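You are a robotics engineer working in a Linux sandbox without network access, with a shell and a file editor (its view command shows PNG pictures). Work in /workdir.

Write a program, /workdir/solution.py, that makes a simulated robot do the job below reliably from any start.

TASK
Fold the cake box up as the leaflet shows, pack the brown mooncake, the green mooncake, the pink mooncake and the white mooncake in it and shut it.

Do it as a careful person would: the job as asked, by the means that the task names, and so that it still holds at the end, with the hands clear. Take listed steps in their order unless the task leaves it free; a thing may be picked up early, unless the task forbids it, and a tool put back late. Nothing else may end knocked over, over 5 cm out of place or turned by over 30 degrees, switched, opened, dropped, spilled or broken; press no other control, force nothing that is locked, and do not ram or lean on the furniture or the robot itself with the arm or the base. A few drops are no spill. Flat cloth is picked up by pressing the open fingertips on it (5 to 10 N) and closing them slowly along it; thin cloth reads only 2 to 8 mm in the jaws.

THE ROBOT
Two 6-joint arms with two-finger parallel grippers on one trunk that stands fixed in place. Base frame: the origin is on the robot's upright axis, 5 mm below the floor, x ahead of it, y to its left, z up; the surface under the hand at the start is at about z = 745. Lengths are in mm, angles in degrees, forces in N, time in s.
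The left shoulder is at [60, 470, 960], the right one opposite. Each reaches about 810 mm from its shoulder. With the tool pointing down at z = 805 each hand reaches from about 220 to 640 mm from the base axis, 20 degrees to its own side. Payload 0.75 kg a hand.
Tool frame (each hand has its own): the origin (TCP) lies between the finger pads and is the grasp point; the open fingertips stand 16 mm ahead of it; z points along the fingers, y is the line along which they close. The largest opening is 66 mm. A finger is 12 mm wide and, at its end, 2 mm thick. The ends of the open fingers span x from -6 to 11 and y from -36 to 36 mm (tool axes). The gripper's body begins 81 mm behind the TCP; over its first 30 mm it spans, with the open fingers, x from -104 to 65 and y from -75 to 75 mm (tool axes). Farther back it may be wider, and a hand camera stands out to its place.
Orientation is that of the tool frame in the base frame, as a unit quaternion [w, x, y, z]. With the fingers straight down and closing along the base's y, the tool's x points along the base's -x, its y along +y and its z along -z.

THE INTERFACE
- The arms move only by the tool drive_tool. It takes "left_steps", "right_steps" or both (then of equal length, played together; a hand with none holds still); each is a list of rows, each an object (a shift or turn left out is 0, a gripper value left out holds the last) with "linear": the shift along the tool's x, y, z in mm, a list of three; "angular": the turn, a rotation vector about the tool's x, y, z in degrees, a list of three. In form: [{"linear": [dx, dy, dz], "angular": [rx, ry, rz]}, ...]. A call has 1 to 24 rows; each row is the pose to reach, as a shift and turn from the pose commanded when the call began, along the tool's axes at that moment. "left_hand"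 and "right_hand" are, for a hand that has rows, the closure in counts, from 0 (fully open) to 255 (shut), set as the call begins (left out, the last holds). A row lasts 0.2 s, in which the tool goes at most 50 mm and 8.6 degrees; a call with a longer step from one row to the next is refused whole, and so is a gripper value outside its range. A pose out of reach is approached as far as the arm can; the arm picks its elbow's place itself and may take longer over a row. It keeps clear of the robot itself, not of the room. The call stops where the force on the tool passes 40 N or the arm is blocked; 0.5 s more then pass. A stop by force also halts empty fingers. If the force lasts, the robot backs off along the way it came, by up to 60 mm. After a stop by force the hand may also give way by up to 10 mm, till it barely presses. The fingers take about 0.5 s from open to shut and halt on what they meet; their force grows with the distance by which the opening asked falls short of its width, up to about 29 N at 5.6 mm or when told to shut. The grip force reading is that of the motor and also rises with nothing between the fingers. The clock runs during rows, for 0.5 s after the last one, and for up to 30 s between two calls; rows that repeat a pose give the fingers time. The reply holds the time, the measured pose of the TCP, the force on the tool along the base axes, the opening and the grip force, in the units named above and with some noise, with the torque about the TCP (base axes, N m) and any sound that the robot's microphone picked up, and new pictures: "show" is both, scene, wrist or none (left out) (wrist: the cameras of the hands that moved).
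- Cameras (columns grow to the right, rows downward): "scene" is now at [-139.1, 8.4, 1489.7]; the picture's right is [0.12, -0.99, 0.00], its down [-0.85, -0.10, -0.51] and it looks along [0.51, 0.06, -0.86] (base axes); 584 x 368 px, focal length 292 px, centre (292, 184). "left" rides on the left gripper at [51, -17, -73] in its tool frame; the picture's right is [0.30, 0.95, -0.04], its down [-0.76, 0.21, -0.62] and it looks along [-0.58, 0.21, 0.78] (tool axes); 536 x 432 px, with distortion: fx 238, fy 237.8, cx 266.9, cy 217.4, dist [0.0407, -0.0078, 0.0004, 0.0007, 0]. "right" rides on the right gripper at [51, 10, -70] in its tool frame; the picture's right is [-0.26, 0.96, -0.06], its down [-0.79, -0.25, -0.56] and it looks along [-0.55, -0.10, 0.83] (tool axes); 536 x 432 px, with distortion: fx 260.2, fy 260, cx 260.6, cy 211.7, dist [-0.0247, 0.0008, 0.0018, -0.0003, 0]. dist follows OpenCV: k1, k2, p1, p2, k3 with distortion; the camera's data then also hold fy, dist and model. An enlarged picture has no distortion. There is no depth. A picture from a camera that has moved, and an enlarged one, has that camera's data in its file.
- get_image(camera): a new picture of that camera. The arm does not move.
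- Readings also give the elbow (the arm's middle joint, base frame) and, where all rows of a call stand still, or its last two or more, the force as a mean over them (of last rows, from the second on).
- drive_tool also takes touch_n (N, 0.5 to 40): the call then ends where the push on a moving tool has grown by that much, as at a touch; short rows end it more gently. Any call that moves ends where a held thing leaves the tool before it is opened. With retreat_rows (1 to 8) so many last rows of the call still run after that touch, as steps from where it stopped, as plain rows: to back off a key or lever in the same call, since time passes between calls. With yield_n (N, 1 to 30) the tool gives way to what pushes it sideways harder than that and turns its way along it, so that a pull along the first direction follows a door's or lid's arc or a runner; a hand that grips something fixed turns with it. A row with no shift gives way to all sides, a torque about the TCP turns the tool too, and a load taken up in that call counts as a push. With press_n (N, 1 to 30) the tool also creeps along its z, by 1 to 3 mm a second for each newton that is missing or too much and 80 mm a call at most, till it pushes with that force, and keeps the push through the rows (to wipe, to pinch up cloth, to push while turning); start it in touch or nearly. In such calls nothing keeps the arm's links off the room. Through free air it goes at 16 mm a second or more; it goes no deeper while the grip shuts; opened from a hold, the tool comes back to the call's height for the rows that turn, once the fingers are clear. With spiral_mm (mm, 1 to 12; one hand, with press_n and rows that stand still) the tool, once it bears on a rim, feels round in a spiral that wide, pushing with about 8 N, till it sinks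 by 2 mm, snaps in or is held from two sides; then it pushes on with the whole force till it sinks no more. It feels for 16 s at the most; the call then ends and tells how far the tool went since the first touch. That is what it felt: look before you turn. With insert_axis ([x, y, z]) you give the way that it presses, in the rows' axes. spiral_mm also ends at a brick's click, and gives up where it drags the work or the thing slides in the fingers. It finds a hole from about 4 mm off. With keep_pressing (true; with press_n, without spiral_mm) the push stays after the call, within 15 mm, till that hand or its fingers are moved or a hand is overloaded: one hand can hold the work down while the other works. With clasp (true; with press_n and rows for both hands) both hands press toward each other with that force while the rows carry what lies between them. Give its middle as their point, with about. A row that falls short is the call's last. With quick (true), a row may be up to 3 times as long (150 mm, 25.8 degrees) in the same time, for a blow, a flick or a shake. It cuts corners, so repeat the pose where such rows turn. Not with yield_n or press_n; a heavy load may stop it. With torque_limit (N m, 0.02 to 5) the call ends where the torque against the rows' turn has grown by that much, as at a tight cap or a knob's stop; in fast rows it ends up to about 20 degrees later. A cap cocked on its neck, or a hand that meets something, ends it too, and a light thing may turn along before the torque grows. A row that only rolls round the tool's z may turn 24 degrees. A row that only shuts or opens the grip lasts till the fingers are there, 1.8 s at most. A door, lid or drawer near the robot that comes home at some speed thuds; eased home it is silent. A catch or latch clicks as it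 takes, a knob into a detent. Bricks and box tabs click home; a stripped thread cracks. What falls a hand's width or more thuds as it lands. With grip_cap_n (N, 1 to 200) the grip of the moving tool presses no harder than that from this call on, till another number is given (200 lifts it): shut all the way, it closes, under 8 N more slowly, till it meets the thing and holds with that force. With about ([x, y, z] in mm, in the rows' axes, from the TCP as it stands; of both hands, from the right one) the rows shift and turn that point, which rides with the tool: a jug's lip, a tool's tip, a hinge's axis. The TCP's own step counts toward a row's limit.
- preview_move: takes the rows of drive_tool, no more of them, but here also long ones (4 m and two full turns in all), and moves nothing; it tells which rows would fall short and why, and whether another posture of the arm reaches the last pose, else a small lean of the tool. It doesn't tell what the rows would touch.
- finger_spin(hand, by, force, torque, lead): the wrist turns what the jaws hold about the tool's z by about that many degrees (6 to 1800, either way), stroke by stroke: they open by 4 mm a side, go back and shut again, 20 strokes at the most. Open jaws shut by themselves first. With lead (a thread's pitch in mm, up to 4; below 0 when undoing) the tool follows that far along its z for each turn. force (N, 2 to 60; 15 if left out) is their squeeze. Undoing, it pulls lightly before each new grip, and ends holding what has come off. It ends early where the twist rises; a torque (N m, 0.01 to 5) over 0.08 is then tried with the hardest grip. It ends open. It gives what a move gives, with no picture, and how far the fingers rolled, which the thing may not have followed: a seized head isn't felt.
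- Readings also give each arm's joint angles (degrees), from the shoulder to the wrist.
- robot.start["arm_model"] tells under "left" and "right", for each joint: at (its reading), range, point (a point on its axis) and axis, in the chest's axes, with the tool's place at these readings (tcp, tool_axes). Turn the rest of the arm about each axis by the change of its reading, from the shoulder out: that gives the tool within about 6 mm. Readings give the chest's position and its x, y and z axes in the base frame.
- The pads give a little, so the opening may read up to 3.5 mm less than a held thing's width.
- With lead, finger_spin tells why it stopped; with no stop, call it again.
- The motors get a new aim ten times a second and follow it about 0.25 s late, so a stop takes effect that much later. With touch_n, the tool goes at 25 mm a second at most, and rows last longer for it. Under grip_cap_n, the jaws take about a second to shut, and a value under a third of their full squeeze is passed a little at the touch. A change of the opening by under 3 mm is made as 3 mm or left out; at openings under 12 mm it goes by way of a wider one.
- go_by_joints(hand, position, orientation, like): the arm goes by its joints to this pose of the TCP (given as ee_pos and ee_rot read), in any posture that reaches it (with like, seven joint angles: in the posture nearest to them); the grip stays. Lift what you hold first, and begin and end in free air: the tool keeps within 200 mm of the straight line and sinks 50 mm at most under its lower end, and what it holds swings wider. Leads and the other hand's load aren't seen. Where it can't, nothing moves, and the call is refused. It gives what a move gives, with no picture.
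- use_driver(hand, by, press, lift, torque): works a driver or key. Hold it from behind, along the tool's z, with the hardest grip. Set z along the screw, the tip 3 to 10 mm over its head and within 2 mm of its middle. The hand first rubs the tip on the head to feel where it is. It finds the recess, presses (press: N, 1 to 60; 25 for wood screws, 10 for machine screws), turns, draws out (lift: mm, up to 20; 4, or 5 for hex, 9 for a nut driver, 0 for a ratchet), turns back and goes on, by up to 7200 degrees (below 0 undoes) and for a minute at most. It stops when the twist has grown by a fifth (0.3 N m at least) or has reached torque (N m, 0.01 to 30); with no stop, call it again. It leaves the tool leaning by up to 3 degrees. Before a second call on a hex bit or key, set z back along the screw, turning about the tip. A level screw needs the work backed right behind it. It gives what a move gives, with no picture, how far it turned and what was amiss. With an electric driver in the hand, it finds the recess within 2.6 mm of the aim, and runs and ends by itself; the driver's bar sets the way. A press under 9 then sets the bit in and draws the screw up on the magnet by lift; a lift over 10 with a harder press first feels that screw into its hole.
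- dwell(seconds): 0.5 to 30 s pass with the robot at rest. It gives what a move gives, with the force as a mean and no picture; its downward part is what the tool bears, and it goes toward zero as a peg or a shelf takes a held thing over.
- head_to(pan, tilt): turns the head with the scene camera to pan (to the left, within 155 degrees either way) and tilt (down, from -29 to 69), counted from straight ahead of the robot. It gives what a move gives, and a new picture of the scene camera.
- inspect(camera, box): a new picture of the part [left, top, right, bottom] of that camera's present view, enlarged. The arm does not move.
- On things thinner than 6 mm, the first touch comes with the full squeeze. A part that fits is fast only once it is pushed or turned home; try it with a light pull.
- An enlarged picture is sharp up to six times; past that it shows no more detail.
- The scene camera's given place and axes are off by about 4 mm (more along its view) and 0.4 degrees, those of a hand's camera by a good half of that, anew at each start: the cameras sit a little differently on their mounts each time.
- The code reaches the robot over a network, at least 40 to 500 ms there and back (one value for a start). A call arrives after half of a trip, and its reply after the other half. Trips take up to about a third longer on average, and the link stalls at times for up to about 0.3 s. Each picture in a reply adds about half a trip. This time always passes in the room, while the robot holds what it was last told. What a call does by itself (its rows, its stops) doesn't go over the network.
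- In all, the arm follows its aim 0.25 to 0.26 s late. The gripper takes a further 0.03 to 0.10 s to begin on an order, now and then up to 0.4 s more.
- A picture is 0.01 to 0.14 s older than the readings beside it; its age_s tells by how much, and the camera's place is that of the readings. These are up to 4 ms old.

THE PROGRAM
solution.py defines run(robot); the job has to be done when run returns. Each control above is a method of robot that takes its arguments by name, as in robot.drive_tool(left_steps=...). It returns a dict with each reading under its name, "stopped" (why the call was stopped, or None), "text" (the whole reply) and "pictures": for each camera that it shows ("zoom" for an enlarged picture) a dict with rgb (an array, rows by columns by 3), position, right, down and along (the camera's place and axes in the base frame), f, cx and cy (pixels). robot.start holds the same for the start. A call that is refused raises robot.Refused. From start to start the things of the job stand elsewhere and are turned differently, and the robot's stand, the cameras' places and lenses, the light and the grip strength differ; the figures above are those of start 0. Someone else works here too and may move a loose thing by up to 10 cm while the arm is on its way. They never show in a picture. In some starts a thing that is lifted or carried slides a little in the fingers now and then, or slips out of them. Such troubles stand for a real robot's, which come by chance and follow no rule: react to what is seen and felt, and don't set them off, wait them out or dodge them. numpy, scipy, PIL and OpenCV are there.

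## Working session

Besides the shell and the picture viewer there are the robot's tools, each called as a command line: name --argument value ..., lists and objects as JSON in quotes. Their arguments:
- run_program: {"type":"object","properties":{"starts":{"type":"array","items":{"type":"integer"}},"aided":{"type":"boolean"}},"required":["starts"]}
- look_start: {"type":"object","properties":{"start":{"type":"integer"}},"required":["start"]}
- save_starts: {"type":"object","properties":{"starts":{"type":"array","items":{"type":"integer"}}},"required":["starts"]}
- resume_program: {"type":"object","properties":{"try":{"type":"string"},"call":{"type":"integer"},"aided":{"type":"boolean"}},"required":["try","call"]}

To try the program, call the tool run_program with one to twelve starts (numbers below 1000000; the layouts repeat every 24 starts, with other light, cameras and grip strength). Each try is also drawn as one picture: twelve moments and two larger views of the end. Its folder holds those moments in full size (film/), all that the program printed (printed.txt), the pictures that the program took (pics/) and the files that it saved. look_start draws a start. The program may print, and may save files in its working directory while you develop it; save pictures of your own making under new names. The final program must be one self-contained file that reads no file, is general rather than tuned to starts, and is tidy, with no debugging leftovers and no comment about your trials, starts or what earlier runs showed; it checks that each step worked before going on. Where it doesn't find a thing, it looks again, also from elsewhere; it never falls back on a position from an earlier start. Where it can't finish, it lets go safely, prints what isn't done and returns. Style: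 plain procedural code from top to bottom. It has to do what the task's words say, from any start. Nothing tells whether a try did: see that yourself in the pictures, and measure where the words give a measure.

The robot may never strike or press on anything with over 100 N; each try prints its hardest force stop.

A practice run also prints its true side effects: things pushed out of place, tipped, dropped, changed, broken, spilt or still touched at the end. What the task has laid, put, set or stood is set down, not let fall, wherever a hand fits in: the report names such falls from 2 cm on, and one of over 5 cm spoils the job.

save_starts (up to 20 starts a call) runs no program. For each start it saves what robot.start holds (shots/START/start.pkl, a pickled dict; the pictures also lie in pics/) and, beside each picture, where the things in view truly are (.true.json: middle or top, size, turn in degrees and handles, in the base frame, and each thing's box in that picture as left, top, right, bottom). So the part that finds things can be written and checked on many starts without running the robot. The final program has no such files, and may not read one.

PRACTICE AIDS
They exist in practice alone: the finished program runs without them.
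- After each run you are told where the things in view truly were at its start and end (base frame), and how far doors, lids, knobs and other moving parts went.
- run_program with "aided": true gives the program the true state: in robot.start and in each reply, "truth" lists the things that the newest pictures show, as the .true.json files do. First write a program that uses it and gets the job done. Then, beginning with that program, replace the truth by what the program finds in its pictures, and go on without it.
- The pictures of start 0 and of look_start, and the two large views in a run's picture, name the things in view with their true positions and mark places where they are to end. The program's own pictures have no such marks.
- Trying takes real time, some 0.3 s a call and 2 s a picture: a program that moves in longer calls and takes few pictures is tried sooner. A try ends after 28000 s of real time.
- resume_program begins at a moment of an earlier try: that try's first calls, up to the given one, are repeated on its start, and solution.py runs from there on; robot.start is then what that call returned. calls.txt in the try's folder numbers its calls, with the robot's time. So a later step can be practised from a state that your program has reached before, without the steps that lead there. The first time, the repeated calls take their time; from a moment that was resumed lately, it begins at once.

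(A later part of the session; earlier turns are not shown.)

```bash
cd /workdir && cat src/f_fold.py
```

```text
# ---------------------------------------------------------------- placing the box

def pin_pose(hand, x, y, tilt, roll=0):
    """The shut fingertips resting on a flat part of the card."""
    R = tool(facing(hand, (x, y, 0)), tilt, roll)
    return pose(R, [x, y, np.abs(R[2, :2]) @ (6, 2) - 1])


def pin(hand, T, press=14):
    """Holds the card down with the fingertips."""
    rise(hand)
    swing(hand, shift(90 * Z) @ T, gap=0)
    move(hand, shift(6 * Z) @ T, mm=20)
    move(hand, T, mm=2, press=2)
    move(hand, T, press=press)


def plan_stations():
    """Chooses where the box is to lie: with its far side within the left hand's reach, and midway between the arms."""
    x = max(385, *(table_edge(450, y, -X)[0] + 105 for y in (0, 300)))
    y = max(-20, table_edge(x, 150, -Y)[1] + 180)
    z = S["box"][2, 3]
    S["stations"] = {"left": level(max(x, 400), 170 + 1.8 * max(x - 400, 0), z, 0),
                     "middle": level(x, y, z, 0), "near": level(x - 45, y, z, 0)}


def slide_box(holds, D):
    """Slides the box under the fingertips by a motion in its own frame; in a turn, the outer hand presses harder."""
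    for hand, T in holds.items():
        pin(hand, T, 4)
    ways = {hand: [pose(T[:3, :3], at(between(np.eye(4), D, u), T[:3, 3])) for u in np.linspace(0, 1, 6)[1:]]
            for hand, T in holds.items()}
    pulls = {hand: (ways[hand][-1] - T)[:3, 3] for hand, T in holds.items()}
    least = min(map(np.linalg.norm, pulls.values()))
    forces = {hand: (11 - 6 * least / np.linalg.norm(pull)) * (.4 * unit(pull) - Z) for hand, pull in pulls.items()}
    move_both(ways, None, forces, mm=10)
    move_both({hand: [here(hand)] for hand in holds})
    note_box(S["box"] @ D)
    for hand in holds:
        rise(hand)


def drag_box(D):
    """Takes the box by its finished front wall and slides it by a motion in its own frame."""
    T = wall_grip(2, 30, 0, 11)
    swing("right", shift(60 * Z) @ T, gap=24)
    move("right", T, mm=15)
    move("right", gap=0, grip_cap_n=15, rest=3)
    move("right", *(between(np.eye(4), D, u) @ T for u in (.25, .5, .75, 1)), mm=8, deg=3)
    move("right", gap=24, rest=2)
    note_box(S["box"] @ D)
    rise("right")


def two_holds(D):
    """Where both hands can press on flat card all through a motion of the box, or None."""
    spots = [(0, -10)] if S["angles"]["inner wall"] else [(0, -160), (-60, -160), (60, -160)]
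    for (x, y), tilt in product(spots, (0, 15, 28)):
        T = pin_pose("right", x, y, tilt)
        ends = T, pose(T[:3, :3], at(D, T[:3, 3]))
        if all(reachable("right", U) and inside(S["table"], at(S["box"], U[:3, 3])) > 10 for U in ends):
            return {"left": pin_pose("left", 0, 225, 0), "right": T}
    return None


def move_box(station, within=(10, 4)):
    """Brings the box to a station: by its front wall, else under both hands, else trailing behind the left one."""
    for _ in range(14):
        D = inv(S["box"]) @ S["stations"][station]
        D[2, 3] = 0
        pull = at(D, 55 * Y) - 55 * Y
        if np.all(apart(np.eye(4), D) < within):
            return
        if S["angles"]["front wall"] > 85:
            attempt(["right"], drag_box, D)
        elif two_holds(D):
            attempt(HANDS, slide_box, two_holds(D), D)
        elif np.linalg.norm(pull) > 10 or station == "middle":
            hold = pin_pose("left", *(55 * Y + (35, 60, 0) * unit(pull))[:2], 15)
            attempt(HANDS, slide_box, {"left": hold}, shift(pull))
        else:
            return
        park(*HANDS)
        look()
    raise RuntimeError("the box doesn't slide to its place")


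def keep_at(station):
    """Brings the box back if it has slid away from its station."""
    if np.any(apart(S["box"], S["stations"][station]) > (28, 14)):
        clear_lane(station)
        move_box(station)


def lay_out():
    """Finds the work, calibrates arms and cameras on the flat blank, and brings that within reach of both hands."""
    find_blank()
    if not any(calibrate(45) for _ in range(3)):
        raise RuntimeError("the hands' cameras don't make out the blank")
    survey()
    plan_stations()
    clear_lane("left", "middle")
    move_box("left")
    calibrate(15)


# ---------------------------------------------------------------- folding

def straddling(hand, name):
    """Poses with one fingertip on the card inside a crease and the other beyond it, rolled about the crease."""
    crease, out = PANELS[name]["crease"] * (1, 1, 0), PANELS[name]["out"]
    R = astride(hand, crease, out)

    def place(roll, inset, gap, z=-1):
        M = rot(np.cross(out, Z), roll)
        return pose(M @ R, crease - inset * out + (z + 1.7 * sin(max(roll, 0))) * Z + M @ out * gap / 2)
    return place


def firmness(hand, name):
    """The share of a press that is needed at this crease; near the shoulder, the joints' friction does the rest."""
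    return np.clip(span(hand, at(S["box"], PANELS[name]["crease"])) / 520, .75, 1)


def land(hand, place, roll, inset, gap, margin, press):
    rise(hand)
    swing(hand, place(roll, inset - margin, gap, 80), gap=gap, grip_cap_n=200)
    move(hand, place(roll, inset - margin, gap, 20), place(roll, inset, gap, 5), mm=20)
    move(hand, place(roll, inset, gap), mm=2, press=1)
    move(hand, place(roll, inset, gap), press=press)


def lift_panel(hand, name, width):
    """Catches a lying panel's edge with the outer finger and rolls the hand, so that the crease gives."""
    place, flat, wide = straddling(hand, name), S["angles"][name] < 10, min(66, width + 10)
    firm = firmness(hand, name)
    land(hand, place, -2.2 * flat, 6, wide, 0 if flat else 2, (16 if flat else 12) * firm)
    for _ in range(5):
        gap = opening(hand)
        while gap > 0 and opening(hand) < gap + 3:
            gap = max(gap - 9, 0)
            move(hand, place(-2.2 * flat, 6, gap + 4), gap=gap, press=(16 if flat else 12) * firm, grip_cap_n=10)
        gap = opening(hand)
        tops = [a for a in range(26, 43 if gap > 12 else 36) if readings_for(hand, place(a, 6, gap))[1] < 67.5]
        top = max(tops, default=25)
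        way = [place(a, 6, gap) for a in (-1, 0, 1.5, *np.linspace(3.5, top, 7))]
        move(hand, *way, gap=gap - 14, press=(16 if flat else 14) * firm, deg=3.3, rest=7)
        given, gap, flat = opening(hand) < max(gap - 11, 12), opening(hand), False
        move(hand, place(top, 6, gap + 8), gap=gap + 5, press=2)
        move(hand, place(top, 6, min(wide, gap + 16)), gap=min(wide, gap + 12), press=2)
        gap = min(wide, gap + 20)
        move(hand, *(place(a, 6, gap) for a in np.linspace(top, 0, 7)[1:]), gap=gap, press=2, deg=8.3)
        if given:
            break
    move(hand, place(0, 6, gap, 4))
    move(hand, place(0, 6, gap, 90), gap=66, mm=20)


def overfold_panel(hand, name, width, top):
    """Closes the jaws on a raised panel till it is folded well past upright; it springs back part of the way."""
    place, inset = straddling(hand, name), min(50, 65 - width * cos(S["angles"][name]))
    firm = firmness(hand, name)
    land(hand, place, 0, inset, 66, 14, 12 * firm)
    for gap in np.r_[np.arange(57, inset + 8, -9), inset + 8]:
        move(hand, place(3, inset, gap), gap=gap, press=14 * firm)
    move(hand, *(place(a, inset, gap) for a in np.linspace(3, 35, 8)[1:]), press=15 * firm, deg=5)
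    least = (1.5 + inset * sin(top) + 2.3 * cos(top)) / sin(top - 32) - 1.5
    for gap in np.linspace(gap, least, int(gap - least) // 6 + 2)[1:]:
        move(hand, place(35, inset, gap + 1.5), gap=gap, press=16 * firm)
    move(hand, place(32, inset, opening(hand)), press=16 * firm, rest=10)
    for gap in np.linspace(opening(hand), inset + 12, 6):
        move(hand, place(32, inset, gap + 3), gap=gap, press=3)
    move(hand, *(place(a, inset, gap, 3) for a in (24, 16, 8, 0)), place(0, inset, gap, 90), deg=8.3)


def fold_up(name, width, least, most, station):
    """Folds a panel with the left hand till it stays at least so far up."""
    top = 148
    for _ in range(10):
        if S["angles"][name] > least:
            return
        keep_at(station)
        if S["angles"][name] < 48:
            attempt(["left"], lift_panel, "left", name, width)
            angles, ears = (0, 76), (-4, 4)
        elif attempt(["left"], overfold_panel, "left", name, width, top):
            angles, ears, top = (74, most), (-32, 4), min(top + 4, 164)
        else:
            angles, ears = (44, most), (-32, 4)
        park("left")
        look({name: angles} | {ear: ears for ear in PANELS if PANELS[ear]["parent"] == name})
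    raise RuntimeError(f"the {name} doesn't stay up")


def fold_sides():
    for name in ("left side", "right side"):
        fold_up(name, 51.5, 81, 92, "left")


def turn_ear(hand, name, top):
    """Grips an ear from above and swings it in, well past square."""
    corner = PANELS[name]["crease"] * (1, 1, 0)
    sx, sy = np.sign(corner[:2])
    corner = corner + 40 * sx * cos(S["angles"][PANELS[name]["parent"]]) * X
    R = astride(hand, corner, rot(Z, 70 * sx * sy) @ X)

    def place(angle, up=0):
        p = corner + rot(Z, angle * sx * sy) @ Y * 38 * sy + (33 + up + 2 * sin(angle)) * Z
        return leaned(hand, pose(rot(Z, np.clip(angle - 70, -78, 80) * sx * sy) @ R, p))
    start = S["angles"][name]
    rise(hand)
    swing(hand, place(start, 50), gap=24)
    move(hand, place(start), mm=15)
    move(hand, gap=0, grip_cap_n=12, rest=2)
    if opening(hand) < 1:
        raise RuntimeError("the jaws missed the ear")
    move(hand, *map(place, np.linspace(start, top, 24)), deg=8, rest=15)
    if opening(hand) < 1:
        raise RuntimeError("the ear slid out of the jaws")
    move(hand, *map(place, np.linspace(top, 95, 9)), gap=12, deg=8)
    move(hand, place(95, 60), gap=24, mm=15)


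def fold_ear(hand, name):
    """Turns an ear in till it stays there."""
    top = 148
    for _ in range(5):
        if S["angles"][name] > 78:
            return
        if attempt([hand], turn_ear, hand, name, top):
            angles, top = (68, 112), min(top + 9, 165)
        else:
            angles = (-24, 112)
        park(hand)
        look({name: angles, PANELS[name]["parent"]: (76, 92)})
    raise RuntimeError(f"the {name} doesn't stay in")


def fold_ears():
    """Turns in each pair of ears with the nearer hand, while the other holds the blank down."""
    clear_lane("middle")
    move_box("middle")
    for hand, other, end, hold in (("right", "left", " front ear", (20, 180, 10)),
                                   ("left", "right", " back ear", (20, -165, 5))):
        pin(other, pin_pose(other, *hold))
        fold_ear(hand, "left" + end)
        fold_ear(hand, "right" + end)
        park(other)


def wall_grip(out, z, roll, gap):
    """The right hand astride the front wall, its outer fingertip so far outside and above the crease."""
    crease, M = PANELS["front wall"]["crease"] + 22 * X, rot(X, roll)
    return pose(M @ astride("right", crease, Y), crease - out * Y + z * Z + M @ Y * gap / 2)


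def roll_front():
    """Raises the front wall with the right hand's outer finger; the other draws the inner wall over the ears."""
    pin("left", pin_pose("left", -15, 25, 15, -130))
    swing("right", wall_grip(105, 70, 50, 66), gap=66, grip_cap_n=200)
    move("right", wall_grip(100, 8, 50, 66), mm=20)
    move("right", wall_grip(75, 1.5, 50, 66), wall_grip(52, 1, 50, 66), mm=5)
    arc = [wall_grip(r * cos(a) + 1.5 * sin(a), r * sin(a), roll, 66)
           for a, r, roll in ((10, 49, 50), (25, 47, 50), (45, 46, 50), (60, 44, 52), (75, 41, 54), (90, 37, 55))]
    move_both({"right": arc}, None, {"right": 4 * Y + Z}, mm=6, rest=2)
    move_both({"right": [wall_grip(1.5, 30, 55, 66)]}, None, {"right": Y}, mm=4)
    for out, z, roll, gap in ((2, 32, 52, 52), (3, 32, 45, 48), (5, 30, 30, 46), (6, 27, 15, 42),
                              (6, 24, 8, 35), (5, 22, 5, 28), (3, 20, 2, 19), (2, 20, 0, 11)):
        move("right", wall_grip(out, z, roll, gap), gap=gap, press=3 * (gap < 50), mm=5, deg=4)
    for press in (5, 8, 11, 3):
        if here("right")[2, 3] < 30 and opening("right") < 16:
            break
        move("right", wall_grip(2, 20, 0, 11), press=press, mm=5, rest=12)
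    else:
        raise RuntimeError("the inner wall didn't come down")
    move("right", wall_grip(2, 20, 0, 11), press=3, mm=5)
    rise("left")


def press_tabs():
    """Presses on the roll with the left hand while the right one squeezes it square, till the tabs click."""
    R = rot(-X, 5) @ rot(Y, -25) @ tool(-90, 0)
    swing("left", pose(here("left")[:3, :3], [-60, 120, 120]))
    swing("left", pose(R, [-80, 220, 120]))
    S["angles"].update({"left side": 88, "right side": 88, "left front ear": 90, "right front ear": 90,
                        "front wall": 91, "wall top": 55, "inner wall": 120})
    look()
    swing("left", pose(R, [-85, -72, 91]))
    for y, press in ((-72, 22), (-73.5, 25), (-71, 28)):
        rise("left", 75)
        move("left", pose(R, [-65, y, 63]), mm=15)
        T = pose(R, [-65, y + .7 * (y - here("left")[1, 3]), 53])
        move("left", shift(8 * Z) @ T, T, mm=3, press=3)
        move("right", wall_grip(2, 22, 0, 11), gap=11, mm=4)
        move("right", gap=0, grip_cap_n=7, rest=3)
        move("left", T, press=14)
        if here("left")[2, 3] > 46:
            move("left", T, press=press, rest=3)
            move("right", shift(-6 * Z) @ here("right"), mm=2, press=12, rest=5)
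            move("right", here("right"))
        move("right", gap=18, rest=5)
        move("right", wall_grip(5, 24, 0, 18), mm=6)
        if S["clicks"]:
            break
        move("right", wall_grip(2, 22, 0, 11), gap=11, mm=4)
    rise("left", 68, mm=15)
    move("left", pose(R, [-80, -30, 78]), pose(R, [-80, 80, 113]))


def leave_roll():
    """Takes the right hand off a roll that has not caught, while the left keeps the box from coming along."""
    park("left")
    pin("left", pin_pose("left", 20, 140, 10))
    T, start = here("right"), opening("right")
    for gap in np.linspace(start, 66, 5)[1:]:
        move("right", shift((gap - start) / 2 * Y) @ T, gap=gap, grip_cap_n=200, rest=1)
    rise("right", 110, mm=10)


def fold_front():
    """Raises the front wall and rolls its top over till both tabs click."""
    clear_lane("middle")
    for _ in range(7):
        if S["clicks"]:
            return
        keep_at("middle")
        if S["angles"]["wall top"] + S["angles"]["inner wall"] < 45:
            attempt(["right"], lift_panel, "right", "wall top", 56)
            park("right")
            look({"wall top": (0, 32), "inner wall": (0, 64)})
            continue
        if attempt(["left"], roll_front):
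            attempt(["left"], press_tabs)
        if S["clicks"]:
            S["angles"].update({"left side": 89.4, "right side": 89.4, "front wall": 89.5, "wall top": 84,
                                "inner wall": 95})
            move("right", gap=30, rest=1)
            park(*HANDS)
            look()
        else:
            attempt(HANDS, leave_roll)
            park("right", "left")
            look({"front wall": (0, 92), "wall top": (16, 60), "inner wall": (36, 120), "left side": (76, 92),
                  "right side": (76, 92)})
    raise RuntimeError("the tabs didn't click")


def fold_lid_edges():
    clear_lane("middle")
    for name in ("left wing", "right wing"):
        fold_up(name, 43.2, 86, 100, "middle")
    fold_up("lid flap", 42, 46, 100, "middle")
    move_box("middle")


# ---------------------------------------------------------------- the lid

def brace():
    """Sets the right hand's fingers over the front wall, to keep the box from sliding or tipping."""
    T = pose(rot(X, 55) @ astride("right", [30, -78, 50], Y), [30, -78, 52])
    swing("right", shift([0, -25, 48]) @ T, gap=11, grip_cap_n=200)
    move("right", shift(-15 * Y) @ T, shift(-Y) @ T, mm=10)
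    move("right", shift(5 * Y) @ T, mm=2)
    move("right", shift(5 * Y - 5 * Z) @ T, mm=2, press=8)


def unbrace():
    T = here("right")
    move("right", shift([0, -5, 8]) @ T, shift([0, -60, 40]) @ T, mm=10)


def on_lid(name, back, lid, flap=0):
    """The frame at the crease of the lid or its flap, with y along the panel, at these fold angles."""
    return folded(name, {"back wall": back, "lid": lid, "lid flap": flap}) @ shift(PANELS[name]["crease"])


def lift_lid():
    """Lifts the lid by its flap, far enough that it stays off the table."""
    R = rot(X, -88) @ astride("left", [0, 270, 20], Y)

    def place(angle, up=0):
        return on_lid("lid flap", .62 * angle, .38 * angle, S["angles"]["lid flap"]) @ pose(R, [0, 22 + up, 0])
    swing("left", place(0, 50), gap=20)
    move("left", place(0), mm=15)
    move("left", gap=0, grip_cap_n=15, rest=2)
    move("left", *map(place, np.linspace(0, 57, 11)[1:]), rest=10)
    move("left", *map(place, np.linspace(57, 20, 8)[1:]))
    move("left", gap=24, grip_cap_n=200, rest=2)
    move("left", place(20, 50))


def behind_lid(back, lid, along, off):
    return pose(tool(-75, 50), at(on_lid("lid", back, lid), [-20, along, -1.5 - off]))


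def push_lid():
    """Pushes the lid from behind, ever nearer to its crease, till the back wall is upright.

    A lid that is well bent already would run its wings into the ears that way, so it is pushed right at the crease.
    """
    wall, bend = S["angles"]["back wall"], S["angles"]["lid"]
    steps = [(0, 0, 185, 22), (0, 0, 125, 14), (38, 15, 110, 10), (48, 20, 75, 5), (58, 22, 45, 4), (72, 20, 25, 3),
             (89, 12, 20, 3)]
    way = [behind_lid(max(back, wall), max(lid, bend), along, off) for back, lid, along, off in steps]
    if bend > 20:
        first = wall + .35 * (90 - wall - bend)
        way[2:-1] = ([behind_lid(first, 88 - first, along, 5) for along in (105, 50, 20)]
                     + [behind_lid(back, 90 - back, -2, 4) for back in np.linspace(first, 89, 6)])
    swing("left", pose(way[0][:3, :3], [-20, 330, 190]), gap=0)
    move("left", *way[:2], mm=15)
    move_both({"left": way[2:], "right": [inv(S["box"]) @ S["aim"]["right"]]}, None,
              {"left": -3 * Y, "right": 3 * Y - 8 * Z}, mm=8)


def bend_back_wall():
    brace()
    if S["angles"]["back wall"] + S["angles"]["lid"] < 9:
        lift_lid()
        look({"back wall": (0, 32), "lid": (-8, 24)})
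    if S["angles"]["back wall"] + S["angles"]["lid"] > 7:
        push_lid()
        wait(2)
        move("left", behind_lid(68, 8, 50, 4), behind_lid(42, 0, 100, 10), behind_lid(42, 0, 175, 30), mm=8)
    unbrace()


def raise_back_wall():
    """Bends the back wall upright, and once more if the lid's crease gave instead; it springs back about half way."""
    for tries in range(5):
        if S["angles"]["back wall"] + S["angles"]["lid"] > 32 and (S["angles"]["back wall"] > 29 or tries > 2):
            return
        keep_at("middle")
        attempt(HANDS, bend_back_wall)
        park(*HANDS)
        look({"back wall": (0, 92), "lid": (-8, 48)})
    raise RuntimeError("the back wall doesn't stay up")


def tuck_lid():
    """Brings the lid over, bends its flap in between the right hand's fingers and presses it home."""
    brace()
    push_lid()
    move("left", behind_lid(89, 30, 38, 0), behind_lid(89, 45, 55, 0), behind_lid(89, 60, 70, 1), mm=6, press=2)
    unbrace()
    look({"back wall": (86, 92), "lid": (44, 68), "lid flap": (44, 84)})
    if S["angles"]["lid"] < 50:
        raise RuntimeError("the lid doesn't come down")
    R = astride("right", [20, -70, 50], Y)

    def place(back, lid, flap, roll=None):
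        """One fingertip on the lid and the other on its flap, and the opening for that."""
        a, b = at(on_lid("lid", back, lid), [20, 122, -2]), at(on_lid("lid flap", back, lid, flap), [20, 23, -1.5])
        gap, M = np.linalg.norm(a - b), rot(X, bearing(*(a - b)[1:]) if roll is None else roll)
        return pose(M @ R, a - M @ Y * gap / 2), gap
    back, lid, flap = (S["angles"][name] for name in ("back wall", "lid", "lid flap"))
    T, gap = place(back, lid, flap)
    swing("right", shift([0, -60, 30]) @ T, gap=gap)
    move("right", shift(30 * Z) @ T, place(back, lid + 2, flap + 5)[0], mm=8)
    stop = pose(tool(-75, 45), [20, 83, 40])
    way = [here("left")[:3, 3] + (0, 25, 10), (10, 100, 80), (20, 95, 40)]
    move("left", *(pose(stop[:3, :3], p) for p in way), mm=20)
    move("left", stop, mm=4)
    for back, lid, flap in ((89, 63, 75), (88, 64, 90), (88, 66, 106), (88, 70, 108), (88, 74, 108), (88, 78, 106)):
        T, gap = place(back, lid, flap)
        force = (flap - 55) / 40 * Y
        move_both({"left": [stop], "right": [T]}, {"right": gap}, {"left": -force, "right": force - Z / 2}, mm=4, deg=4)
    move("right", *(place(back, lid, flap, roll)[0] for roll in (30, 15, 0)), press=.5, deg=5)
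    T = place(90, 90, flap, -5)[0]
    move("right", T, mm=5, press=1)
    move("right", T, press=10, rest=15)
    rise("right")
    move("left", shift([-20, 47, 60]) @ stop)


def shut_lid():
    """Tucks the lid in till it lies flat with the hands away; if it springs open, box and cakes are set right."""
    for _ in range(5):
        if S["angles"]["back wall"] + S["angles"]["lid"] > 177:
            return
        attempt(HANDS, tuck_lid)
        park(*HANDS)
        wait(3)
        look({"back wall": (20, 92), "lid": (0, 100), "lid flap": (40, 96)})
        if S["angles"]["back wall"] + S["angles"]["lid"] < 100:
            pack_cakes()
    raise RuntimeError("the lid doesn't stay shut")
```

```bash
cd /workdir && cat src/e_cakes.py
```

```text
# ---------------------------------------------------------------- handling the cakes

# Points on the open fingers, the camera and the gripper's body, from the fingertips.
HAND = np.vstack([np.linspace((7 * u, 35 * v, 0), (24 * u, 57 * v, -56), 7) for u in (-1, 0, 1) for v in (-1, 1)]
                 + [plane(range(*xs, 12), range(*ys, 12), z).reshape(-1, 3) for xs, ys, z in
                    (((33, 70), (-30, 31), -76), ((-24, 25), (-72, 73), -95), ((-104, -30), (-24, 25), -105))])
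GRIP_HEIGHT = 12
SLOTS = np.array([(33, 36, 0), (-33, 36, 0), (33, -24, 0), (-33, -24, 0)])


def cake_at(name):
    """The point on the table under a cake, in the box frame."""
    return np.r_[at(inv(S["box"]), S["cakes"][name])[:2], -CARD]


def obstacles(name):
    """The box's raised edges and the other cakes, as posts in the box frame: x, y, top and radius."""
    return np.reshape([(*p, 4) for p in box_points(S["angles"]) if p[2] > 12]
                      + [(*cake_at(other)[:2], 50 if other in S["tipped"] else 26, 26)
                         for other in S["cakes"] if other != name], (-1, 4))


def room(posts, T):
    """How far the open hand keeps from these posts and from the table at a pose."""
    points = at(T, HAND)
    gaps = np.maximum(cdist(points[:, :2], posts[:, :2]) - posts[:, 3], points[:, 2:] - posts[:, 2] - 2)
    return min(gaps.min(initial=15), points[:, 2].min() + 8)


def possible(hand, posts, grips, margin=2):
    return [T for T in grips if reachable(hand, T) and room(posts, T) > margin]


def table_grip(hand, posts, p, tilt, margin=2):
    """The roomiest reachable pose for holding an upright cake at a point, or None."""
    grips = [pose(tool(facing(hand, p) + turn, tilt), p + GRIP_HEIGHT * Z) for turn in range(-110, 111, 10)]
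    return min(possible(hand, posts, grips, margin), default=None,
               key=lambda T: abs(readings_for(hand, T)[5]) / 30 - room(posts, T))


def centred(hand, T):
    """Hovers over a cake till the hand's camera sees it lie still below; returns the grip, or None if it has gone."""
    for _ in range(4):
        move(hand, shift(50 * Z) @ T, rest=1, show="wrist")
        p = at(S["box"], T[:3, 3])
        C = camera(hand, read_joints(hand), S["errors"])
        found = find_flowers(S["reply"]["pictures"][hand], C, p - 42, p + 42)
        if not found:
            break
        off = (at(inv(S["box"]), found[0][1]) - T[:3, 3]) * (1, 1, 0)
        T = shift(off) @ T
        if np.linalg.norm(off) < 4:
            return T
    return None


def low_way(hand, name, pick, put):
    """The poses from above one grip to above another, just high enough for cake and hand to clear what they pass."""
    posts, count, way = obstacles(name), int(apart(pick, put)[0]) // 25 + 6, []
    for p, q in zip(np.linspace(pick[:3, 3], put[:3, 3], count),
                    np.linspace(readings_for(hand, pick), readings_for(hand, put), count)):
        below = posts[np.hypot(*(posts[:, :2] - p[:2]).T) < 80, 2].max(initial=10 * (name in S["tipped"]))
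        T = pose((inv(S["box"]) @ true_pose(hand, q, S["errors"][hand]))[:3, :3], p + (below + 18) * Z)
        while room(posts, T) < 12:
            T = shift(10 * Z) @ T
        way.append(T)
    return way


def carry(hand, name, pick, put):
    """Takes a cake gently and sets it down elsewhere; it counts as loose till it has been set down."""
    S["loose"].add(name)
    rise(hand)
    swing(hand, shift(90 * Z) @ pick, gap=66)
    pick = pick if name in S["tipped"] else centred(hand, pick)
    if pick is None:
        return
    move(hand, shift(35 * Z) @ pick, pick, mm=10, rest=2)
    move(hand, gap=0, grip_cap_n=4, rest=3)
    if 38 < opening(hand) < 58:
        way = low_way(hand, name, pick, put)
        move(hand, way[0], mm=15, loaded=True)
        if opening(hand) > 38:
            move(hand, *way[1:], loaded=True)
            move(hand, shift(8 * Z) @ put, shift(4 * Z) @ put, put, mm=15, loaded=True)
        if opening(hand) > 38:
            S["loose"].discard(name)
            S["cakes"][name] = at(S["box"], put[:3, 3] + 11 * Z)
    move(hand, gap=max(opening(hand), 45) + 9, rest=1)
    move(hand, here(hand) @ shift(-40 * Z), mm=15)


def rating(lane, weight):
    """Rates how badly a cake lies at a point: out of the right hand's reach, too far for packing, or in the lane."""
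    def trouble(p, margin=0):
        far = span("right", p) + margin
        return 4 * (far > 705) + 1 * (far > 675) + weight * (max(inside(part, p) for part in lane) > -35 - margin)
    return trouble


def footprint(poses, angles):
    points = box_points(angles)
    return hull(np.vstack([at(T, points) for T in poses]))


def spots_for(name, trouble):
    """Costs and points, in the box frame, of the free spots that are better for a cake than its own."""
    own, box = S["cakes"][name], footprint([S["box"]], S["angles"])
    worst = max(trouble(own) + (name in S["tipped"]), 1)
    free, spots = S["bare"].copy(), []
    for p in [*S["cakes"].values(), *at(S["box"], box_points(S["angles"]))]:
        cv2.circle(free, np.int32((p[:2] - (TABLE_X[0], TABLE_Y[0])) / 2), 35, 1, -1)
    for p in plane(TABLE_X, TABLE_Y, S["box"][2, 3] - CARD)[::5, ::5][cv2.erode(free, disc(16))[::5, ::5] > 0]:
        if inside(S["table"], p) > 34 and inside(box, p) < -48 and trouble(p, 13) < worst:
            gap = min([np.hypot(*(p - q)[:2]) for q in S["cakes"].values() if q is not own] + [78])
            cost = 1000 * trouble(p, 13) + max(span("right", p), 450) + np.linalg.norm(p - own) / 5 - 3 * gap
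            spots += [(cost, at(inv(S["box"]), p))] * int(gap > 64)
    return sorted(spots, key=lambda spot: spot[0])


def level_picks(hand, posts, p):
    """Tilts and poses for taking an upright cake; for one far off, the hand lies as flat as the wrist allows."""
    picks = {tilt: table_grip(hand, posts, p, tilt) for tilt in (20, 28, 36)}
    for tilt in range(52, 40, -2):
        T = pose(tool(facing(hand, p), tilt), p + (GRIP_HEIGHT + 1) * Z)
        q = readings_for(hand, T)
        if q[1] < 69.5 and abs(q[3]) < 45 and q[4] > 11 and room(posts, T) > 2:
            picks[tilt] = T
            break
    return [(tilt, T) for tilt, T in picks.items() if T is not None]


def level_moves(hand, name, spots):
    """Costs and grips for moving an upright cake to where the right hand can take it again."""
    posts = obstacles(name)
    for tilt, pick in level_picks(hand, posts, cake_at(name)):
        lean = min(tilt, 36)
        for cost, p in spots:
            ahead = pose(tool(facing(hand, p), lean), p + GRIP_HEIGHT * Z)
            put = table_grip(hand, posts, p, lean, 5) if reachable(hand, ahead) else None
            again = 25 if span("right", at(S["box"], p)) < 663 else 36
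            if put is not None and table_grip("right", posts, p, again, 5) is not None:
                yield cost + tilt + 300 * (hand == "left"), pick, shift(22 * sin(tilt - lean) * Z) @ put
                break


def righting_moves(hand, name, spots):
    """Costs and grips for turning a tumbled cake's top upward as far as the wrist allows."""
    normal, middle = S["tipped"][name] @ S["box"][:3, :3], at(inv(S["box"]), S["cakes"][name])
    posts, picks = obstacles(name), []
    for azimuth, tilt, sign in product(range(0, 360, 10), (1, 15, 30, 45, 55), (1, -1)):
        z = tool(azimuth, tilt)[:, 2]
        y = sign * unit(np.cross(z, normal))
        if abs(y[2]) < .2:
            picks.append(pose(np.stack([np.cross(y, z), y, z], 1), middle + 4 * z + 3 * abs(normal[2]) * Z))
    picks = possible(hand, posts, picks)
    for cost, p in spots[:120:20]:
        puts = possible(hand, posts, [pose(tool(*angles), p + 10 * Z)
                                      for angles in product(range(0, 360, 10), (15, 30, 42, 50), (0, 180))])
        for pick, put in product(picks, puts):
            up = put[2, :3] @ (normal @ pick[:3, :3])
            if up > normal[2] + .6:
                yield cost - 1000 * up, pick, shift(15 * np.sqrt(abs(1 - up * up)) * Z) @ put


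def set_aside(names, trouble):
    """Moves one of these cakes to a better spot; tells whether there was one to try."""
    plans = []
    for name in names:
        spots, moves = spots_for(name, trouble), righting_moves if name in S["tipped"] else level_moves
        for hand in HANDS:
            near = [spot for spot in spots if span(hand, at(S["box"], spot[1])) < 692]
            plans += [(cost, hand, name, pick, put) for cost, pick, put in moves(hand, name, near)]
    if plans:
        _, hand, name, pick, put = min(plans, key=lambda plan: plan[0])
        attempt([hand], carry, hand, name, pick, put)
    return bool(plans)


def clear_lane(*stations):
    """Moves the cakes out of the box's and the hands' way to these stations, if it can into the right hand's reach."""
    survey()
    way = [S["box"]] + [S["stations"][name] for name in stations]
    folds = S["angles"], S["angles"] | {"left side": 85, "right side": 85}
    lane = [footprint([between(A, B, u) for u in (0, .5, 1)], angles) for A, B, angles in zip(way, way[1:], folds)]
    if S["angles"]["front wall"] < 85:
        lane.append(hull(at(S["stations"]["middle"], plane((-10, 55), (-335, -150), 0).reshape(-1, 3))))
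    for trouble in (rating(lane, 2), rating(lane, 8)):
        for _ in range(16):
            if not set_aside([name for name, p in S["cakes"].items() if trouble(p) > 1], trouble):
                break
            survey()
    if any(inside(lane[0], p) > -25 for p in S["cakes"].values()):
        raise RuntimeError("a mooncake stays in the box's way")


def slots_taken(name):
    return np.linalg.norm(SLOTS - cake_at(name), axis=1) < 52


def packing_grips(name, slot):
    """The right hand's poses for taking this cake and for setting it in a slot, or None."""
    for tilt in () if name in S["tipped"] else (20, 25):
        pick = table_grip("right", obstacles(name), cake_at(name), tilt)
        put = pose(tool(90, tilt), slot + GRIP_HEIGHT * Z)
        if pick is not None and reachable("right", put):
            return pick, put
    return None


def packed(name):
    """Whether the cake is upright in the box and leaves room for the others.

    One that fell in, or lies where the lid's flap goes, is to be set down anew if the hand can take it.
    """
    if name not in S["cakes"] or name in S["tipped"]:
        return False
    if (name in S["loose"] or cake_at(name)[1] < -40) and packing_grips(name, SLOTS[0]):
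        return False
    return np.all(np.abs(cake_at(name)[:2]) < (68, 56)) and slots_taken(name).sum() < 2


def advance(name):
    """Packs a cake, or else moves it to where it can be taken for packing; tells whether there was a way to try."""
    crowd = sum((slots_taken(other) for other in S["cakes"] if other != name), np.zeros(len(SLOTS)))
    if crowd.min():
        name = max(S["cakes"], key=lambda other: slots_taken(other).sum())
        crowd -= slots_taken(name)
    grips = packing_grips(name, SLOTS[crowd.argmin()])
    if grips:
        attempt(["right"], carry, "right", name, *grips)
    return bool(grips) or set_aside([name], rating([footprint([S["box"]], S["angles"])], 2))


def pack_cakes():
    """Packs the cakes in their order; for one that lies too close behind the box, it draws the box back."""
    for station in ("middle", "near"):
        move_box(station, (25, 10))
        for _ in range(20):
            survey()
            names = [name for name in CAKES if not packed(name)]
            if not names:
                return
            if not any(advance(name) for name in names if name in S["cakes"]):
                break
    raise RuntimeError(f"the {names[0]} mooncake " + ("doesn't get in" if names[0] in S["cakes"] else "isn't found"))
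```

```bash
cd /workdir && cat src/d_look.py
```

```text
def zoom(points):
    """An enlarged scene picture that holds these points of the base frame."""
    uv = pixels(S["scene"], stated_pose(S["scene"]), points)
    size = np.array(S["scene"]["rgb"].shape[1::-1])
    half = size * np.clip(np.max(np.ptp(uv, axis=0) / size), 1 / 6, 1) / 2
    middle = np.clip((uv.min(0) + uv.max(0)) / 2, half, size - half)
    box = np.r_[middle - half, middle + half].round().astype(int).tolist()
    return S["robot"].inspect(camera="scene", box=box)["pictures"]["zoom"]


def camera(name, q, errors):
    """The true pose of the scene camera, or of a hand's camera at the joint readings q."""
    if name == "scene":
        return S["mount"][name] @ twist(errors[name])
    return true_pose(name, q, errors[name]) @ S["mount"][name] @ twist(errors[name][12:])


def box_points(angles):
    """Points along the edges of all panels, in the box frame."""
    return np.vstack([at(folded(name, angles), np.linspace(a, b, int(np.linalg.norm(b - a) / 10) + 2)[1:])
                      for name in PANELS for a, b, _ in panel_edges(name)])


def plane(xs, ys, z):
    return np.stack([*np.meshgrid(xs, ys), np.full((len(ys), len(xs)), z)], -1)


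def note_box(B):
    """Notes that the box has come to a pose, and the cakes in it along with it."""
    for name, p in S["cakes"].items():
        if np.all(np.abs(cake_at(name)[:2]) < (80, 70)):
            S["cakes"][name] = at(B @ inv(S["box"]), p)
    S["box"] = B


def locate(picture, C, angles):
    """Finds roughly where the box lies, folded at these angles, in a whole scene picture; tells whether it did."""
    card, clear = redness(picture)
    middle, eye = S["box"][:3, 3], C[:3, 3]
    points = plane(np.arange(-100, 1100, 6), np.arange(-800, 1000, 6), middle[2])
    evidence = sample((card - .5) * clear, pixels(picture, C, points))
    matches = []
    for turn in heading(S["box"]) + (np.arange(-45, 46, 3) if any(angles.values()) else np.arange(-180, 180, 3)):
        shape = np.zeros((111, 111), np.float32)
        for name, faces in FACES.items():
            rays = at(level(*middle, turn) @ folded(name, angles), faces[-1][0]) - eye
            outline = eye + rays * (middle[2] - eye[2]) / rays[:, 2:] - middle
            cv2.fillPoly(shape, [np.int32(outline[:, :2] / 6 + 55.5)], 1)
        _, score, _, (i, j) = cv2.minMaxLoc(cv2.filter2D(evidence, -1, shape / shape.sum()))
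        matches.append((score, *points[j, i], turn))
    found = max(matches)[0] > (.12 if angles["back wall"] else .25)
    if found:
        note_box(level(*max(matches)[1:]))
    return found


def hiding(picture, C):
    """Where the robot and the cakes may hide the box in a scene picture; near the robot, all that is dark may."""
    links = []
    for hand in HANDS:
        T, elbow, wrist = forward(hand, read_joints(hand))
        links.extend(np.linspace([shoulder(hand), elbow, wrist], [elbow, wrist, at(T, -110 * Z)], 12).reshape(-1, 3))
        links.extend([*at(T, [(0, -40, -96), (0, 40, -96)]), at(T @ S["mount"][hand], -12 * Z)])

    def covered(balls):
        mask = np.zeros(picture["rgb"].shape[:2], np.uint8)
        for p, radius in balls:
            size = radius * picture["f"] / max(at(inv(C), p)[2], 100)
            cv2.circle(mask, pixels(picture, C, p).astype(int), int(size), 1, -1)
        return mask > 0
    behind_chest = [((100, y, S["box"][2, 3]), 140) for y in range(-600, 900, 30)]
    near = covered([(p, 150) for p in links] + behind_chest) & (redness(picture)[1] == 0)
    return near | covered([(p, 42) for p in links] + [(p - 10 * Z, 32) for p in S["cakes"].values()])


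def look(search=None):
    """Measures where the box is and how it is folded; search maps panels to the range their angle may be in.

    If that doesn't explain the picture, the box is sought on the whole table, and then at any fold angles.
    """
    search, C, lost = search or {}, camera("scene", None, S["errors"]), False
    anyhow = {name: (-24, 112) for name, angle in S["angles"].items() if angle or name in search}
    for ranges, share in ((search, .5), (search, .2), (search, .9), (anyhow | search, .5), (search | anyhow, .5)):
        expected = S["angles"] | {name: low + share * (high - low) for name, (low, high) in search.items()}
        if lost:
            locate(S["robot"].get_image(camera="scene")["pictures"]["scene"], C, expected)
        picture = zoom(at(S["box"], 1.15 * np.r_[box_points(expected), [[110, 0, 60], [-110, 0, 0]]]))
        B, angles, unexplained = fit_box(picture, C, hiding(picture, C), S["box"], expected, ranges)
        moved, lost = apart(B, S["box"])[0], unexplained > (.12 if ranges is search else .07)
        if not lost:
            note_box(B)
            if moved < 15:
                S["angles"] = angles
                return picture
    raise RuntimeError("the box doesn't look as it should")


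def find_blank():
    """Turns the head till it sees the flat blank."""
    for pan, tilt in ((10, 52), (25, 52), (-10, 52)):
        S["reply"] = S["robot"].head_to(pan=pan, tilt=tilt)
        S["scene"] = S["reply"]["pictures"]["scene"]
        S["mount"]["scene"] = stated_pose(S["scene"])
        if locate(S["scene"], S["mount"]["scene"], S["angles"]):
            return
    raise RuntimeError("the flat blank isn't to be seen")


# ---------------------------------------------------------------- calibration

# Likely errors of an arm (joints, stand, camera) and of the scene camera.
ARM_ERRORS = [1.2, .6, .6, 3, 2, 3] + [5, 2.5, 2, .25, .25, .01] + [2, 2, 3.5, .25, .25, .25]
SCENE_ERRORS = [4, 4, 7, .4, .4, .4]


def viewpoints(hand, count):
    """Varied poses above the blank, in the base frame, from which the hand's camera sees it."""
    chance = np.random.default_rng(len(S["views"]))
    eye = inv(TIP) @ S["mount"][hand]
    middle, poses = at(S["box"], [0, 60 * SIDE[hand] - 40, 0]), []
    for k in range(20000):
        lean = rot([*chance.normal(size=2), 0], chance.uniform(0, 35))
        R = lean @ tool(-50 * SIDE[hand], 10, chance.uniform(-160, 160))
        sight = R @ eye[:3, 2]
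        p = middle + chance.normal(size=3) * (50, 50, 0) - sight * chance.uniform(180, 320 + .03 * k) - R @ eye[:3, 3]
        clear = p[2] > S["box"][2, 3] + 70 and 300 < p[0] < S["box"][0, 3] + 60
        if clear and sight[2] < -.45 and reachable(hand, inv(S["box"]) @ pose(R, p)):
            poses.append(pose(R, p))
        if len(poses) == count:
            break
    return sorted(poses, key=lambda T: joints_for(hand, T @ inv(TIP))[5])


def calibrate(reach):
    """Shows the flat blank to all three cameras, and fits their errors and the arms' to all views so far."""
    views, places = S["views"], S["places"]
    pictures = [("scene", None, look())]
    for hand in HANDS:
        rise(hand, 100)
        for T in viewpoints(hand, 10):
            swing(hand, inv(S["box"]) @ T, gap=66, rest=1, show="wrist")
            pictures.append((hand, read_joints(hand), S["reply"]["pictures"][hand]))
        park(hand)
        if not places:
            mounts = [untwist(inv(S["mount"][hand]) @ inv(forward(hand, q)[0]) @ stated_pose(picture))
                      for name, q, picture in pictures if name == hand]
            S["mount"][hand] = S["mount"][hand] @ twist(np.mean(mounts, 0))
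    before = S["box"]
    pictures.append(("scene", None, look()))
    if apart(before, S["box"])[0] > 4:
        return False
    for name, q, picture in pictures:
        if name != "scene":
            q = (q + joints_for(name, stated_pose(picture) @ inv(S["mount"][name]))) / 2
        fit = fit_camera(picture, inv(S["box"]) @ camera(name, q, S["errors"]), S["angles"], reach)
        fit = fit and fit_camera(picture, fit[0], S["angles"], 4)
        if fit:
            views.append((name, q, len(places), *fit))
    places.append([*S["box"][:2, 3], heading(S["box"])])
    spread = np.array(2 * ARM_ERRORS + SCENE_ERRORS)

    def unpack(x):
        boxes = [level(u, v, x[42], turn) for u, v, turn in x[43:].reshape(-1, 3)]
        return {"left": x[:18], "right": x[18:36], "scene": x[36:42]}, boxes

    def misses(x):
        errors, boxes = unpack(x)
        return np.concatenate([x[:42] / spread] + [weights @ untwist(inv(boxes[k] @ C) @ camera(name, q, errors))
                                                   for name, q, k, C, weights in views])

    guess = np.r_[S["errors"]["left"], S["errors"]["right"], S["errors"]["scene"], S["box"][2, 3], np.ravel(places)]
    S["errors"], boxes = unpack(least_squares(misses, guess, loss="soft_l1", x_scale="jac", ftol=1e-5).x)
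    S["box"] = boxes[-1]
    cameras = [view[0] for view in views]
    return "scene" in cameras and all(cameras.count(hand) >= 6 for hand in HANDS)


# ---------------------------------------------------------------- seeing the table and the cakes

# The cakes' colours, as the logarithms of red over green and blue over green against the table's.
CAKES = {"brown": (.75, -.6), "green": (-.2, -.55), "pink": (.45, .1), "white": (.03, -.03)}
CAKE_TOP = 23
TABLE_X, TABLE_Y = np.arange(150, 850, 2), np.arange(-560, 700, 2)


def directions(image, grain):
    """The doubled direction of an image's edges, as two layers, where they stand out from the grain."""
    ways = np.atleast_3d((np.gradient(image, axis=1) + 1j * np.gradient(image, axis=0)) ** 2).mean(2)
    return np.float32(np.dstack([ways.real, ways.imag]) / (abs(ways)[..., None] + grain ** 2) + .01)


def match(image, pattern):
    return cv2.matchTemplate(image, pattern, cv2.TM_CCORR_NORMED)


def flower(radius, turn):
    """The pattern pressed into a mooncake's top, at a pixel a millimetre: its dark lines, and their directions."""
    k = (np.arange(-22, 23) + 1j * np.arange(-22, 23)[:, None]) / radius
    rings = [(0, .76), (0, .14)] + [(.43 * np.exp(1j * np.radians(turn + a)), .2) for a in range(0, 360, 60)]
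    near = np.array([np.exp(-(abs(k - c) - r) ** 2 * radius ** 2 / 2.7) for c, r in rings], np.float32)
    ways = sum(line * np.exp(2j * np.angle(k - c)) for line, (c, _) in zip(near, rings))
    lines, ways = -near.max(0), np.float32(np.dstack([ways.real, ways.imag]))
    return lines - blur(lines, 2), ways - blur(ways, 4)


FLOWERS = [flower(radius, turn) for radius in (22.5, 24, 25.5, 27) for turn in range(0, 60, 10)]


def find_flowers(picture, C, low, high):
    """The mooncakes' tops between two corners in the base frame, as pairs of a score and a point."""
    z = S["box"][2, 3] + CAKE_TOP
    uv = pixels(picture, C, plane(np.arange(low[0], high[0], 2) + .75, np.arange(low[1], high[1], 2) + .75, z))
    uv = cv2.resize(np.float32(uv), None, fx=4, fy=4)
    grey = np.log(picture["rgb"].mean(2) + 20)
    ways = blur(directions(blur(sample(grey - blur(grey, 2.5), uv), .6), .005), 1.6)[::2, ::2].copy()
    grey = blur(sample(grey, uv), .6)
    lines = np.tanh((blur(grey, 1) - blur(grey, 4))[::2, ::2] / .06) + np.float32(.01)
    # Close up, in the hand's shadow, the pattern shows as relief more than as dark lines.
    relief = .4 if picture.get("dist") is None else .75
    score, found = 0, []
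    for dark, edges in FLOWERS:
        score = np.maximum(score, (1 - relief) * match(lines, dark) + relief * match(ways, edges))
    while score.max() > .26:
        _, best, _, (i, j) = cv2.minMaxLoc(score)
        found.append((best, np.array([low[0] + i + 22, low[1] + j + 22, z])))
        cv2.circle(score, (i, j), 40, 0, -1)
    return found


def map_table(pictures, C):
    """Finds the bare part of the table, and its outline, in scene pictures; returns the tones against the table's."""
    points = plane(TABLE_X, TABLE_Y, S["box"][2, 3] - CARD)
    top = np.zeros(points.shape[:2] + (5,), np.float32)
    for picture in pictures:
        uv = pixels(picture, C, points)
        seen = sample(np.ones(picture["rgb"].shape[:2]), uv) > .999
        top[seen] = np.dstack([sample(blur(picture["rgb"].astype(np.float32), .7), uv),
                               sample(np.dstack(redness(picture)), uv)])[seen]
    tone = blur(np.log(top[..., :3] + 20), 1)
    smooth = np.linalg.norm(np.gradient(tone, axis=(0, 1)), axis=0).max(2) < .022
    count, patches = cv2.connectedComponents(cv2.erode(np.uint8(smooth & (top[..., 3] < .4)), disc(8)))
    beside = (np.linalg.norm(points - S["box"][:3, 3], axis=2) < 330) & (top[..., 4] > .5) & (patches > 0)
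    beside &= np.ptp(tone - np.median(tone[beside], 0), axis=2) < .12
    S["bare"] = cv2.dilate(np.uint8(np.bincount(patches[beside], minlength=count)[patches] > 1500), disc(8))
    S["table"] = hull(np.r_[S["table"], points[S["bare"] > 0, :2]])
    return tone - np.median(tone[S["bare"] > 0], 0)


def add_cakes(cakes, picture, C):
    """Adds a picture's cakes to a list of scores, points and colours; keeps the four best that lie apart."""
    tone = np.dstack([np.log(picture["rgb"] + 20.), np.ones(picture["rgb"].shape[:2])])
    points = plane(TABLE_X, TABLE_Y, S["box"][2, 3])
    table = sample(tone, pixels(picture, C, points))
    seen = (S["bare"] > 0) & (table[..., 3] > .999)
    if not seen.any():
        return cakes
    for score, p in find_flowers(picture, C, points[seen].min(0) - 60, points[seen].max(0) + 60):
        top = sample(tone, pixels(picture, C, p + plane(np.arange(-12, 13), np.arange(-12, 13), 0)))
        red, green, blue, unseen = top.mean((0, 1)) - np.median(table[seen], 0)
        if inside(S["table"], p) > -30 and unseen > -.001:
            cakes.append((score, p, np.array([red - green, blue - green])))
    best = []
    for cake in sorted(cakes, key=lambda cake: -cake[0]):
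        if all(np.linalg.norm(cake[1] - other[1]) > 38 for other in best):
            best.append(cake)
    return best[:4]


def cake_pattern(picture, C, p, normal, radius):
    """The doubled directions of the edges around p in a picture, if a cake's top faces along normal there."""
    spokes = np.array([rot(normal, a) @ unit(np.cross(normal, [.1, .2, 1])) for a in range(0, 360, 10)])
    rings = [p + radius * (size * spokes + height * normal) for size, height in ((.94, -.52), (.94, .3), (.76, .53))]
    base, neck, top = pixels(picture, C, rings) - pixels(picture, C, p) + 45.5
    sight = unit(C[:3, 3] - p)
    lines = [(a, b, .15, 2) for a, b, out in zip(base, neck, spokes) if out @ sight > .1]
    for curve in (hull(np.r_[base, neck, top]), top if normal @ sight > 0 else base):
        lines += [(a, b, 1, 1) for a, b in zip(curve, np.roll(curve, 1, 0))]
    pattern = np.zeros((91, 91, 2), np.float32)
    for a, b, weight, width in lines:
        turn = 2 * bearing(*np.float64(b - a))
        cv2.line(pattern, np.int32(a), np.int32(b), (-weight * cos(turn), -weight * sin(turn)), width)
    return blur(pattern, 1.2)


def fit_cake(picture, C, p):
    """Fits a cake that lies on either face or on its rim near p; returns a score, its middle and its top's normal."""
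    scale = np.linalg.norm(p - C[:3, 3]) / picture["f"]
    small = {key: picture[key] * scale for key in ("f", "cx", "cy")}
    ways = blur(directions(blur(np.log(np.float32(picture["rgb"]) + 60), 1), .008), .9 / scale)
    uv = pixels(small, C, p) + .5
    ways = sample(ways, (uv + plane(np.arange(-70, 71), np.arange(-70, 71), 0)[..., :2]) / scale - .5)
    fits = []
    for normal, radius in product([Z, -Z] + [rot(Z, a) @ X for a in range(0, 360, 12)], (22.5, 24, 25.5, 27)):
        _, score, _, where = cv2.minMaxLoc(match(ways, cake_pattern(small, C, p, normal, radius)))
        ray = C[:3, :3] @ np.r_[(uv + where - 25 - (small["cx"], small["cy"])) / small["f"], 1]
        z = S["box"][2, 3] - 2 + radius * (.97 - .44 * abs(normal[2]))
        fits.append((score, C[:3, 3] + ray * (z - C[2, 3]) / ray[2], normal))
    return max(fits, key=lambda fit: fit[0])


def seek_tumbled(name, tone, C):
    """Seeks a cake that shows no flower, or may have fallen, by a close look at each patch of its colour."""
    unlike = np.linalg.norm(tone[..., ::2] - tone[..., 1:2] - CAKES[name], axis=2)
    like = np.exp(-(unlike / .22) ** 2) * (tone[..., 0] > -.7) * (1 - S["bare"])
    like = blur(like, 5) - .7 * blur(like, 16)
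    points = plane(TABLE_X, TABLE_Y, S["box"][2, 3] - CARD)
    fits = []
    while like.max() > .12 and len(fits) < 10:
        _, _, _, (i, j) = cv2.minMaxLoc(like)
        cv2.circle(like, (i, j), 20, 0, -1)
        if inside(S["table"], points[j, i]) > 5:
            fits.append(fit_cake(zoom([points[j, i]]), C, points[j, i]))
    others = [p for other, p in S["cakes"].items() if other != name]
    fits = [fit for fit in fits if all(np.hypot(*(fit[1] - p)[:2]) > 25 for p in others)]
    score, p, normal = max(fits, key=lambda fit: fit[0], default=(0, Z, Z))
    if score > .36 and not (name in S["cakes"] and normal[2]):
        S["cakes"][name] = p
        if normal[2] < 1:
            S["tipped"][name] = normal


def name_cakes(cakes):
    unlike = [[np.linalg.norm(cake[2] - colour) for colour in CAKES.values()] for cake in cakes]
    return {list(CAKES)[j]: cakes[i][1] for i, j in zip(*linear_sum_assignment(np.reshape(unlike, (-1, 4))))}


def survey():
    """With the arms aside, finds the box, the table and the cakes; the hands' cameras seek those that are missing."""
    park(*HANDS)
    look()
    C, z = camera("scene", None, S["errors"]), S["box"][2, 3]
    pictures = [zoom([(x, y, z) for x in (230, 780) for y in ys]) for ys in ((130, 650), (-440, 200))]
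    tone = map_table(pictures, C)
    cakes = []
    for picture in pictures:
        cakes = add_cakes(cakes, picture, C)
    for y, x in product((-160, -420, 100, 360), (490, 230)):
        if len(cakes) < len(CAKES):
            cakes = add_cakes(cakes, zoom(plane((x, x + 290), (y, y + 290), z).reshape(-1, 3)), C)
    S["cakes"], S["tipped"] = name_cakes(cakes), {}
    for name in CAKES:
        if name not in S["cakes"] or name in S["loose"]:
            seek_tumbled(name, tone, C)
    for hand in reversed(HANDS):
        for x, y in ((500, 380), (500, 100), (330, 60), (330, 340)):
            if len(S["cakes"]) < len(CAKES):
                T = pose(tool(0, -10), [x, y * SIDE[hand], z + safe_height() + 20])
                swing(hand, inv(S["box"]) @ T, gap=66, rest=1, show="wrist")
                cakes = add_cakes(cakes, S["reply"]["pictures"][hand], camera(hand, read_joints(hand), S["errors"]))
                S["cakes"] = name_cakes(cakes) | S["cakes"]
        park(hand)


def hull(points):
    return cv2.convexHull(np.float32(points[:, :2]))[:, 0]


def inside(outline, p):
    """How far a point lies inside an outline; negative outside."""
    return cv2.pointPolygonTest(outline, (float(p[0]), float(p[1])), True)


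def table_edge(x, y, direction):
    """Where one leaves the table on going from a point in a direction."""
    p = np.array([x, y, 0.])
    while inside(S["table"], p) > 0:
        p += 2 * direction
    return p
```

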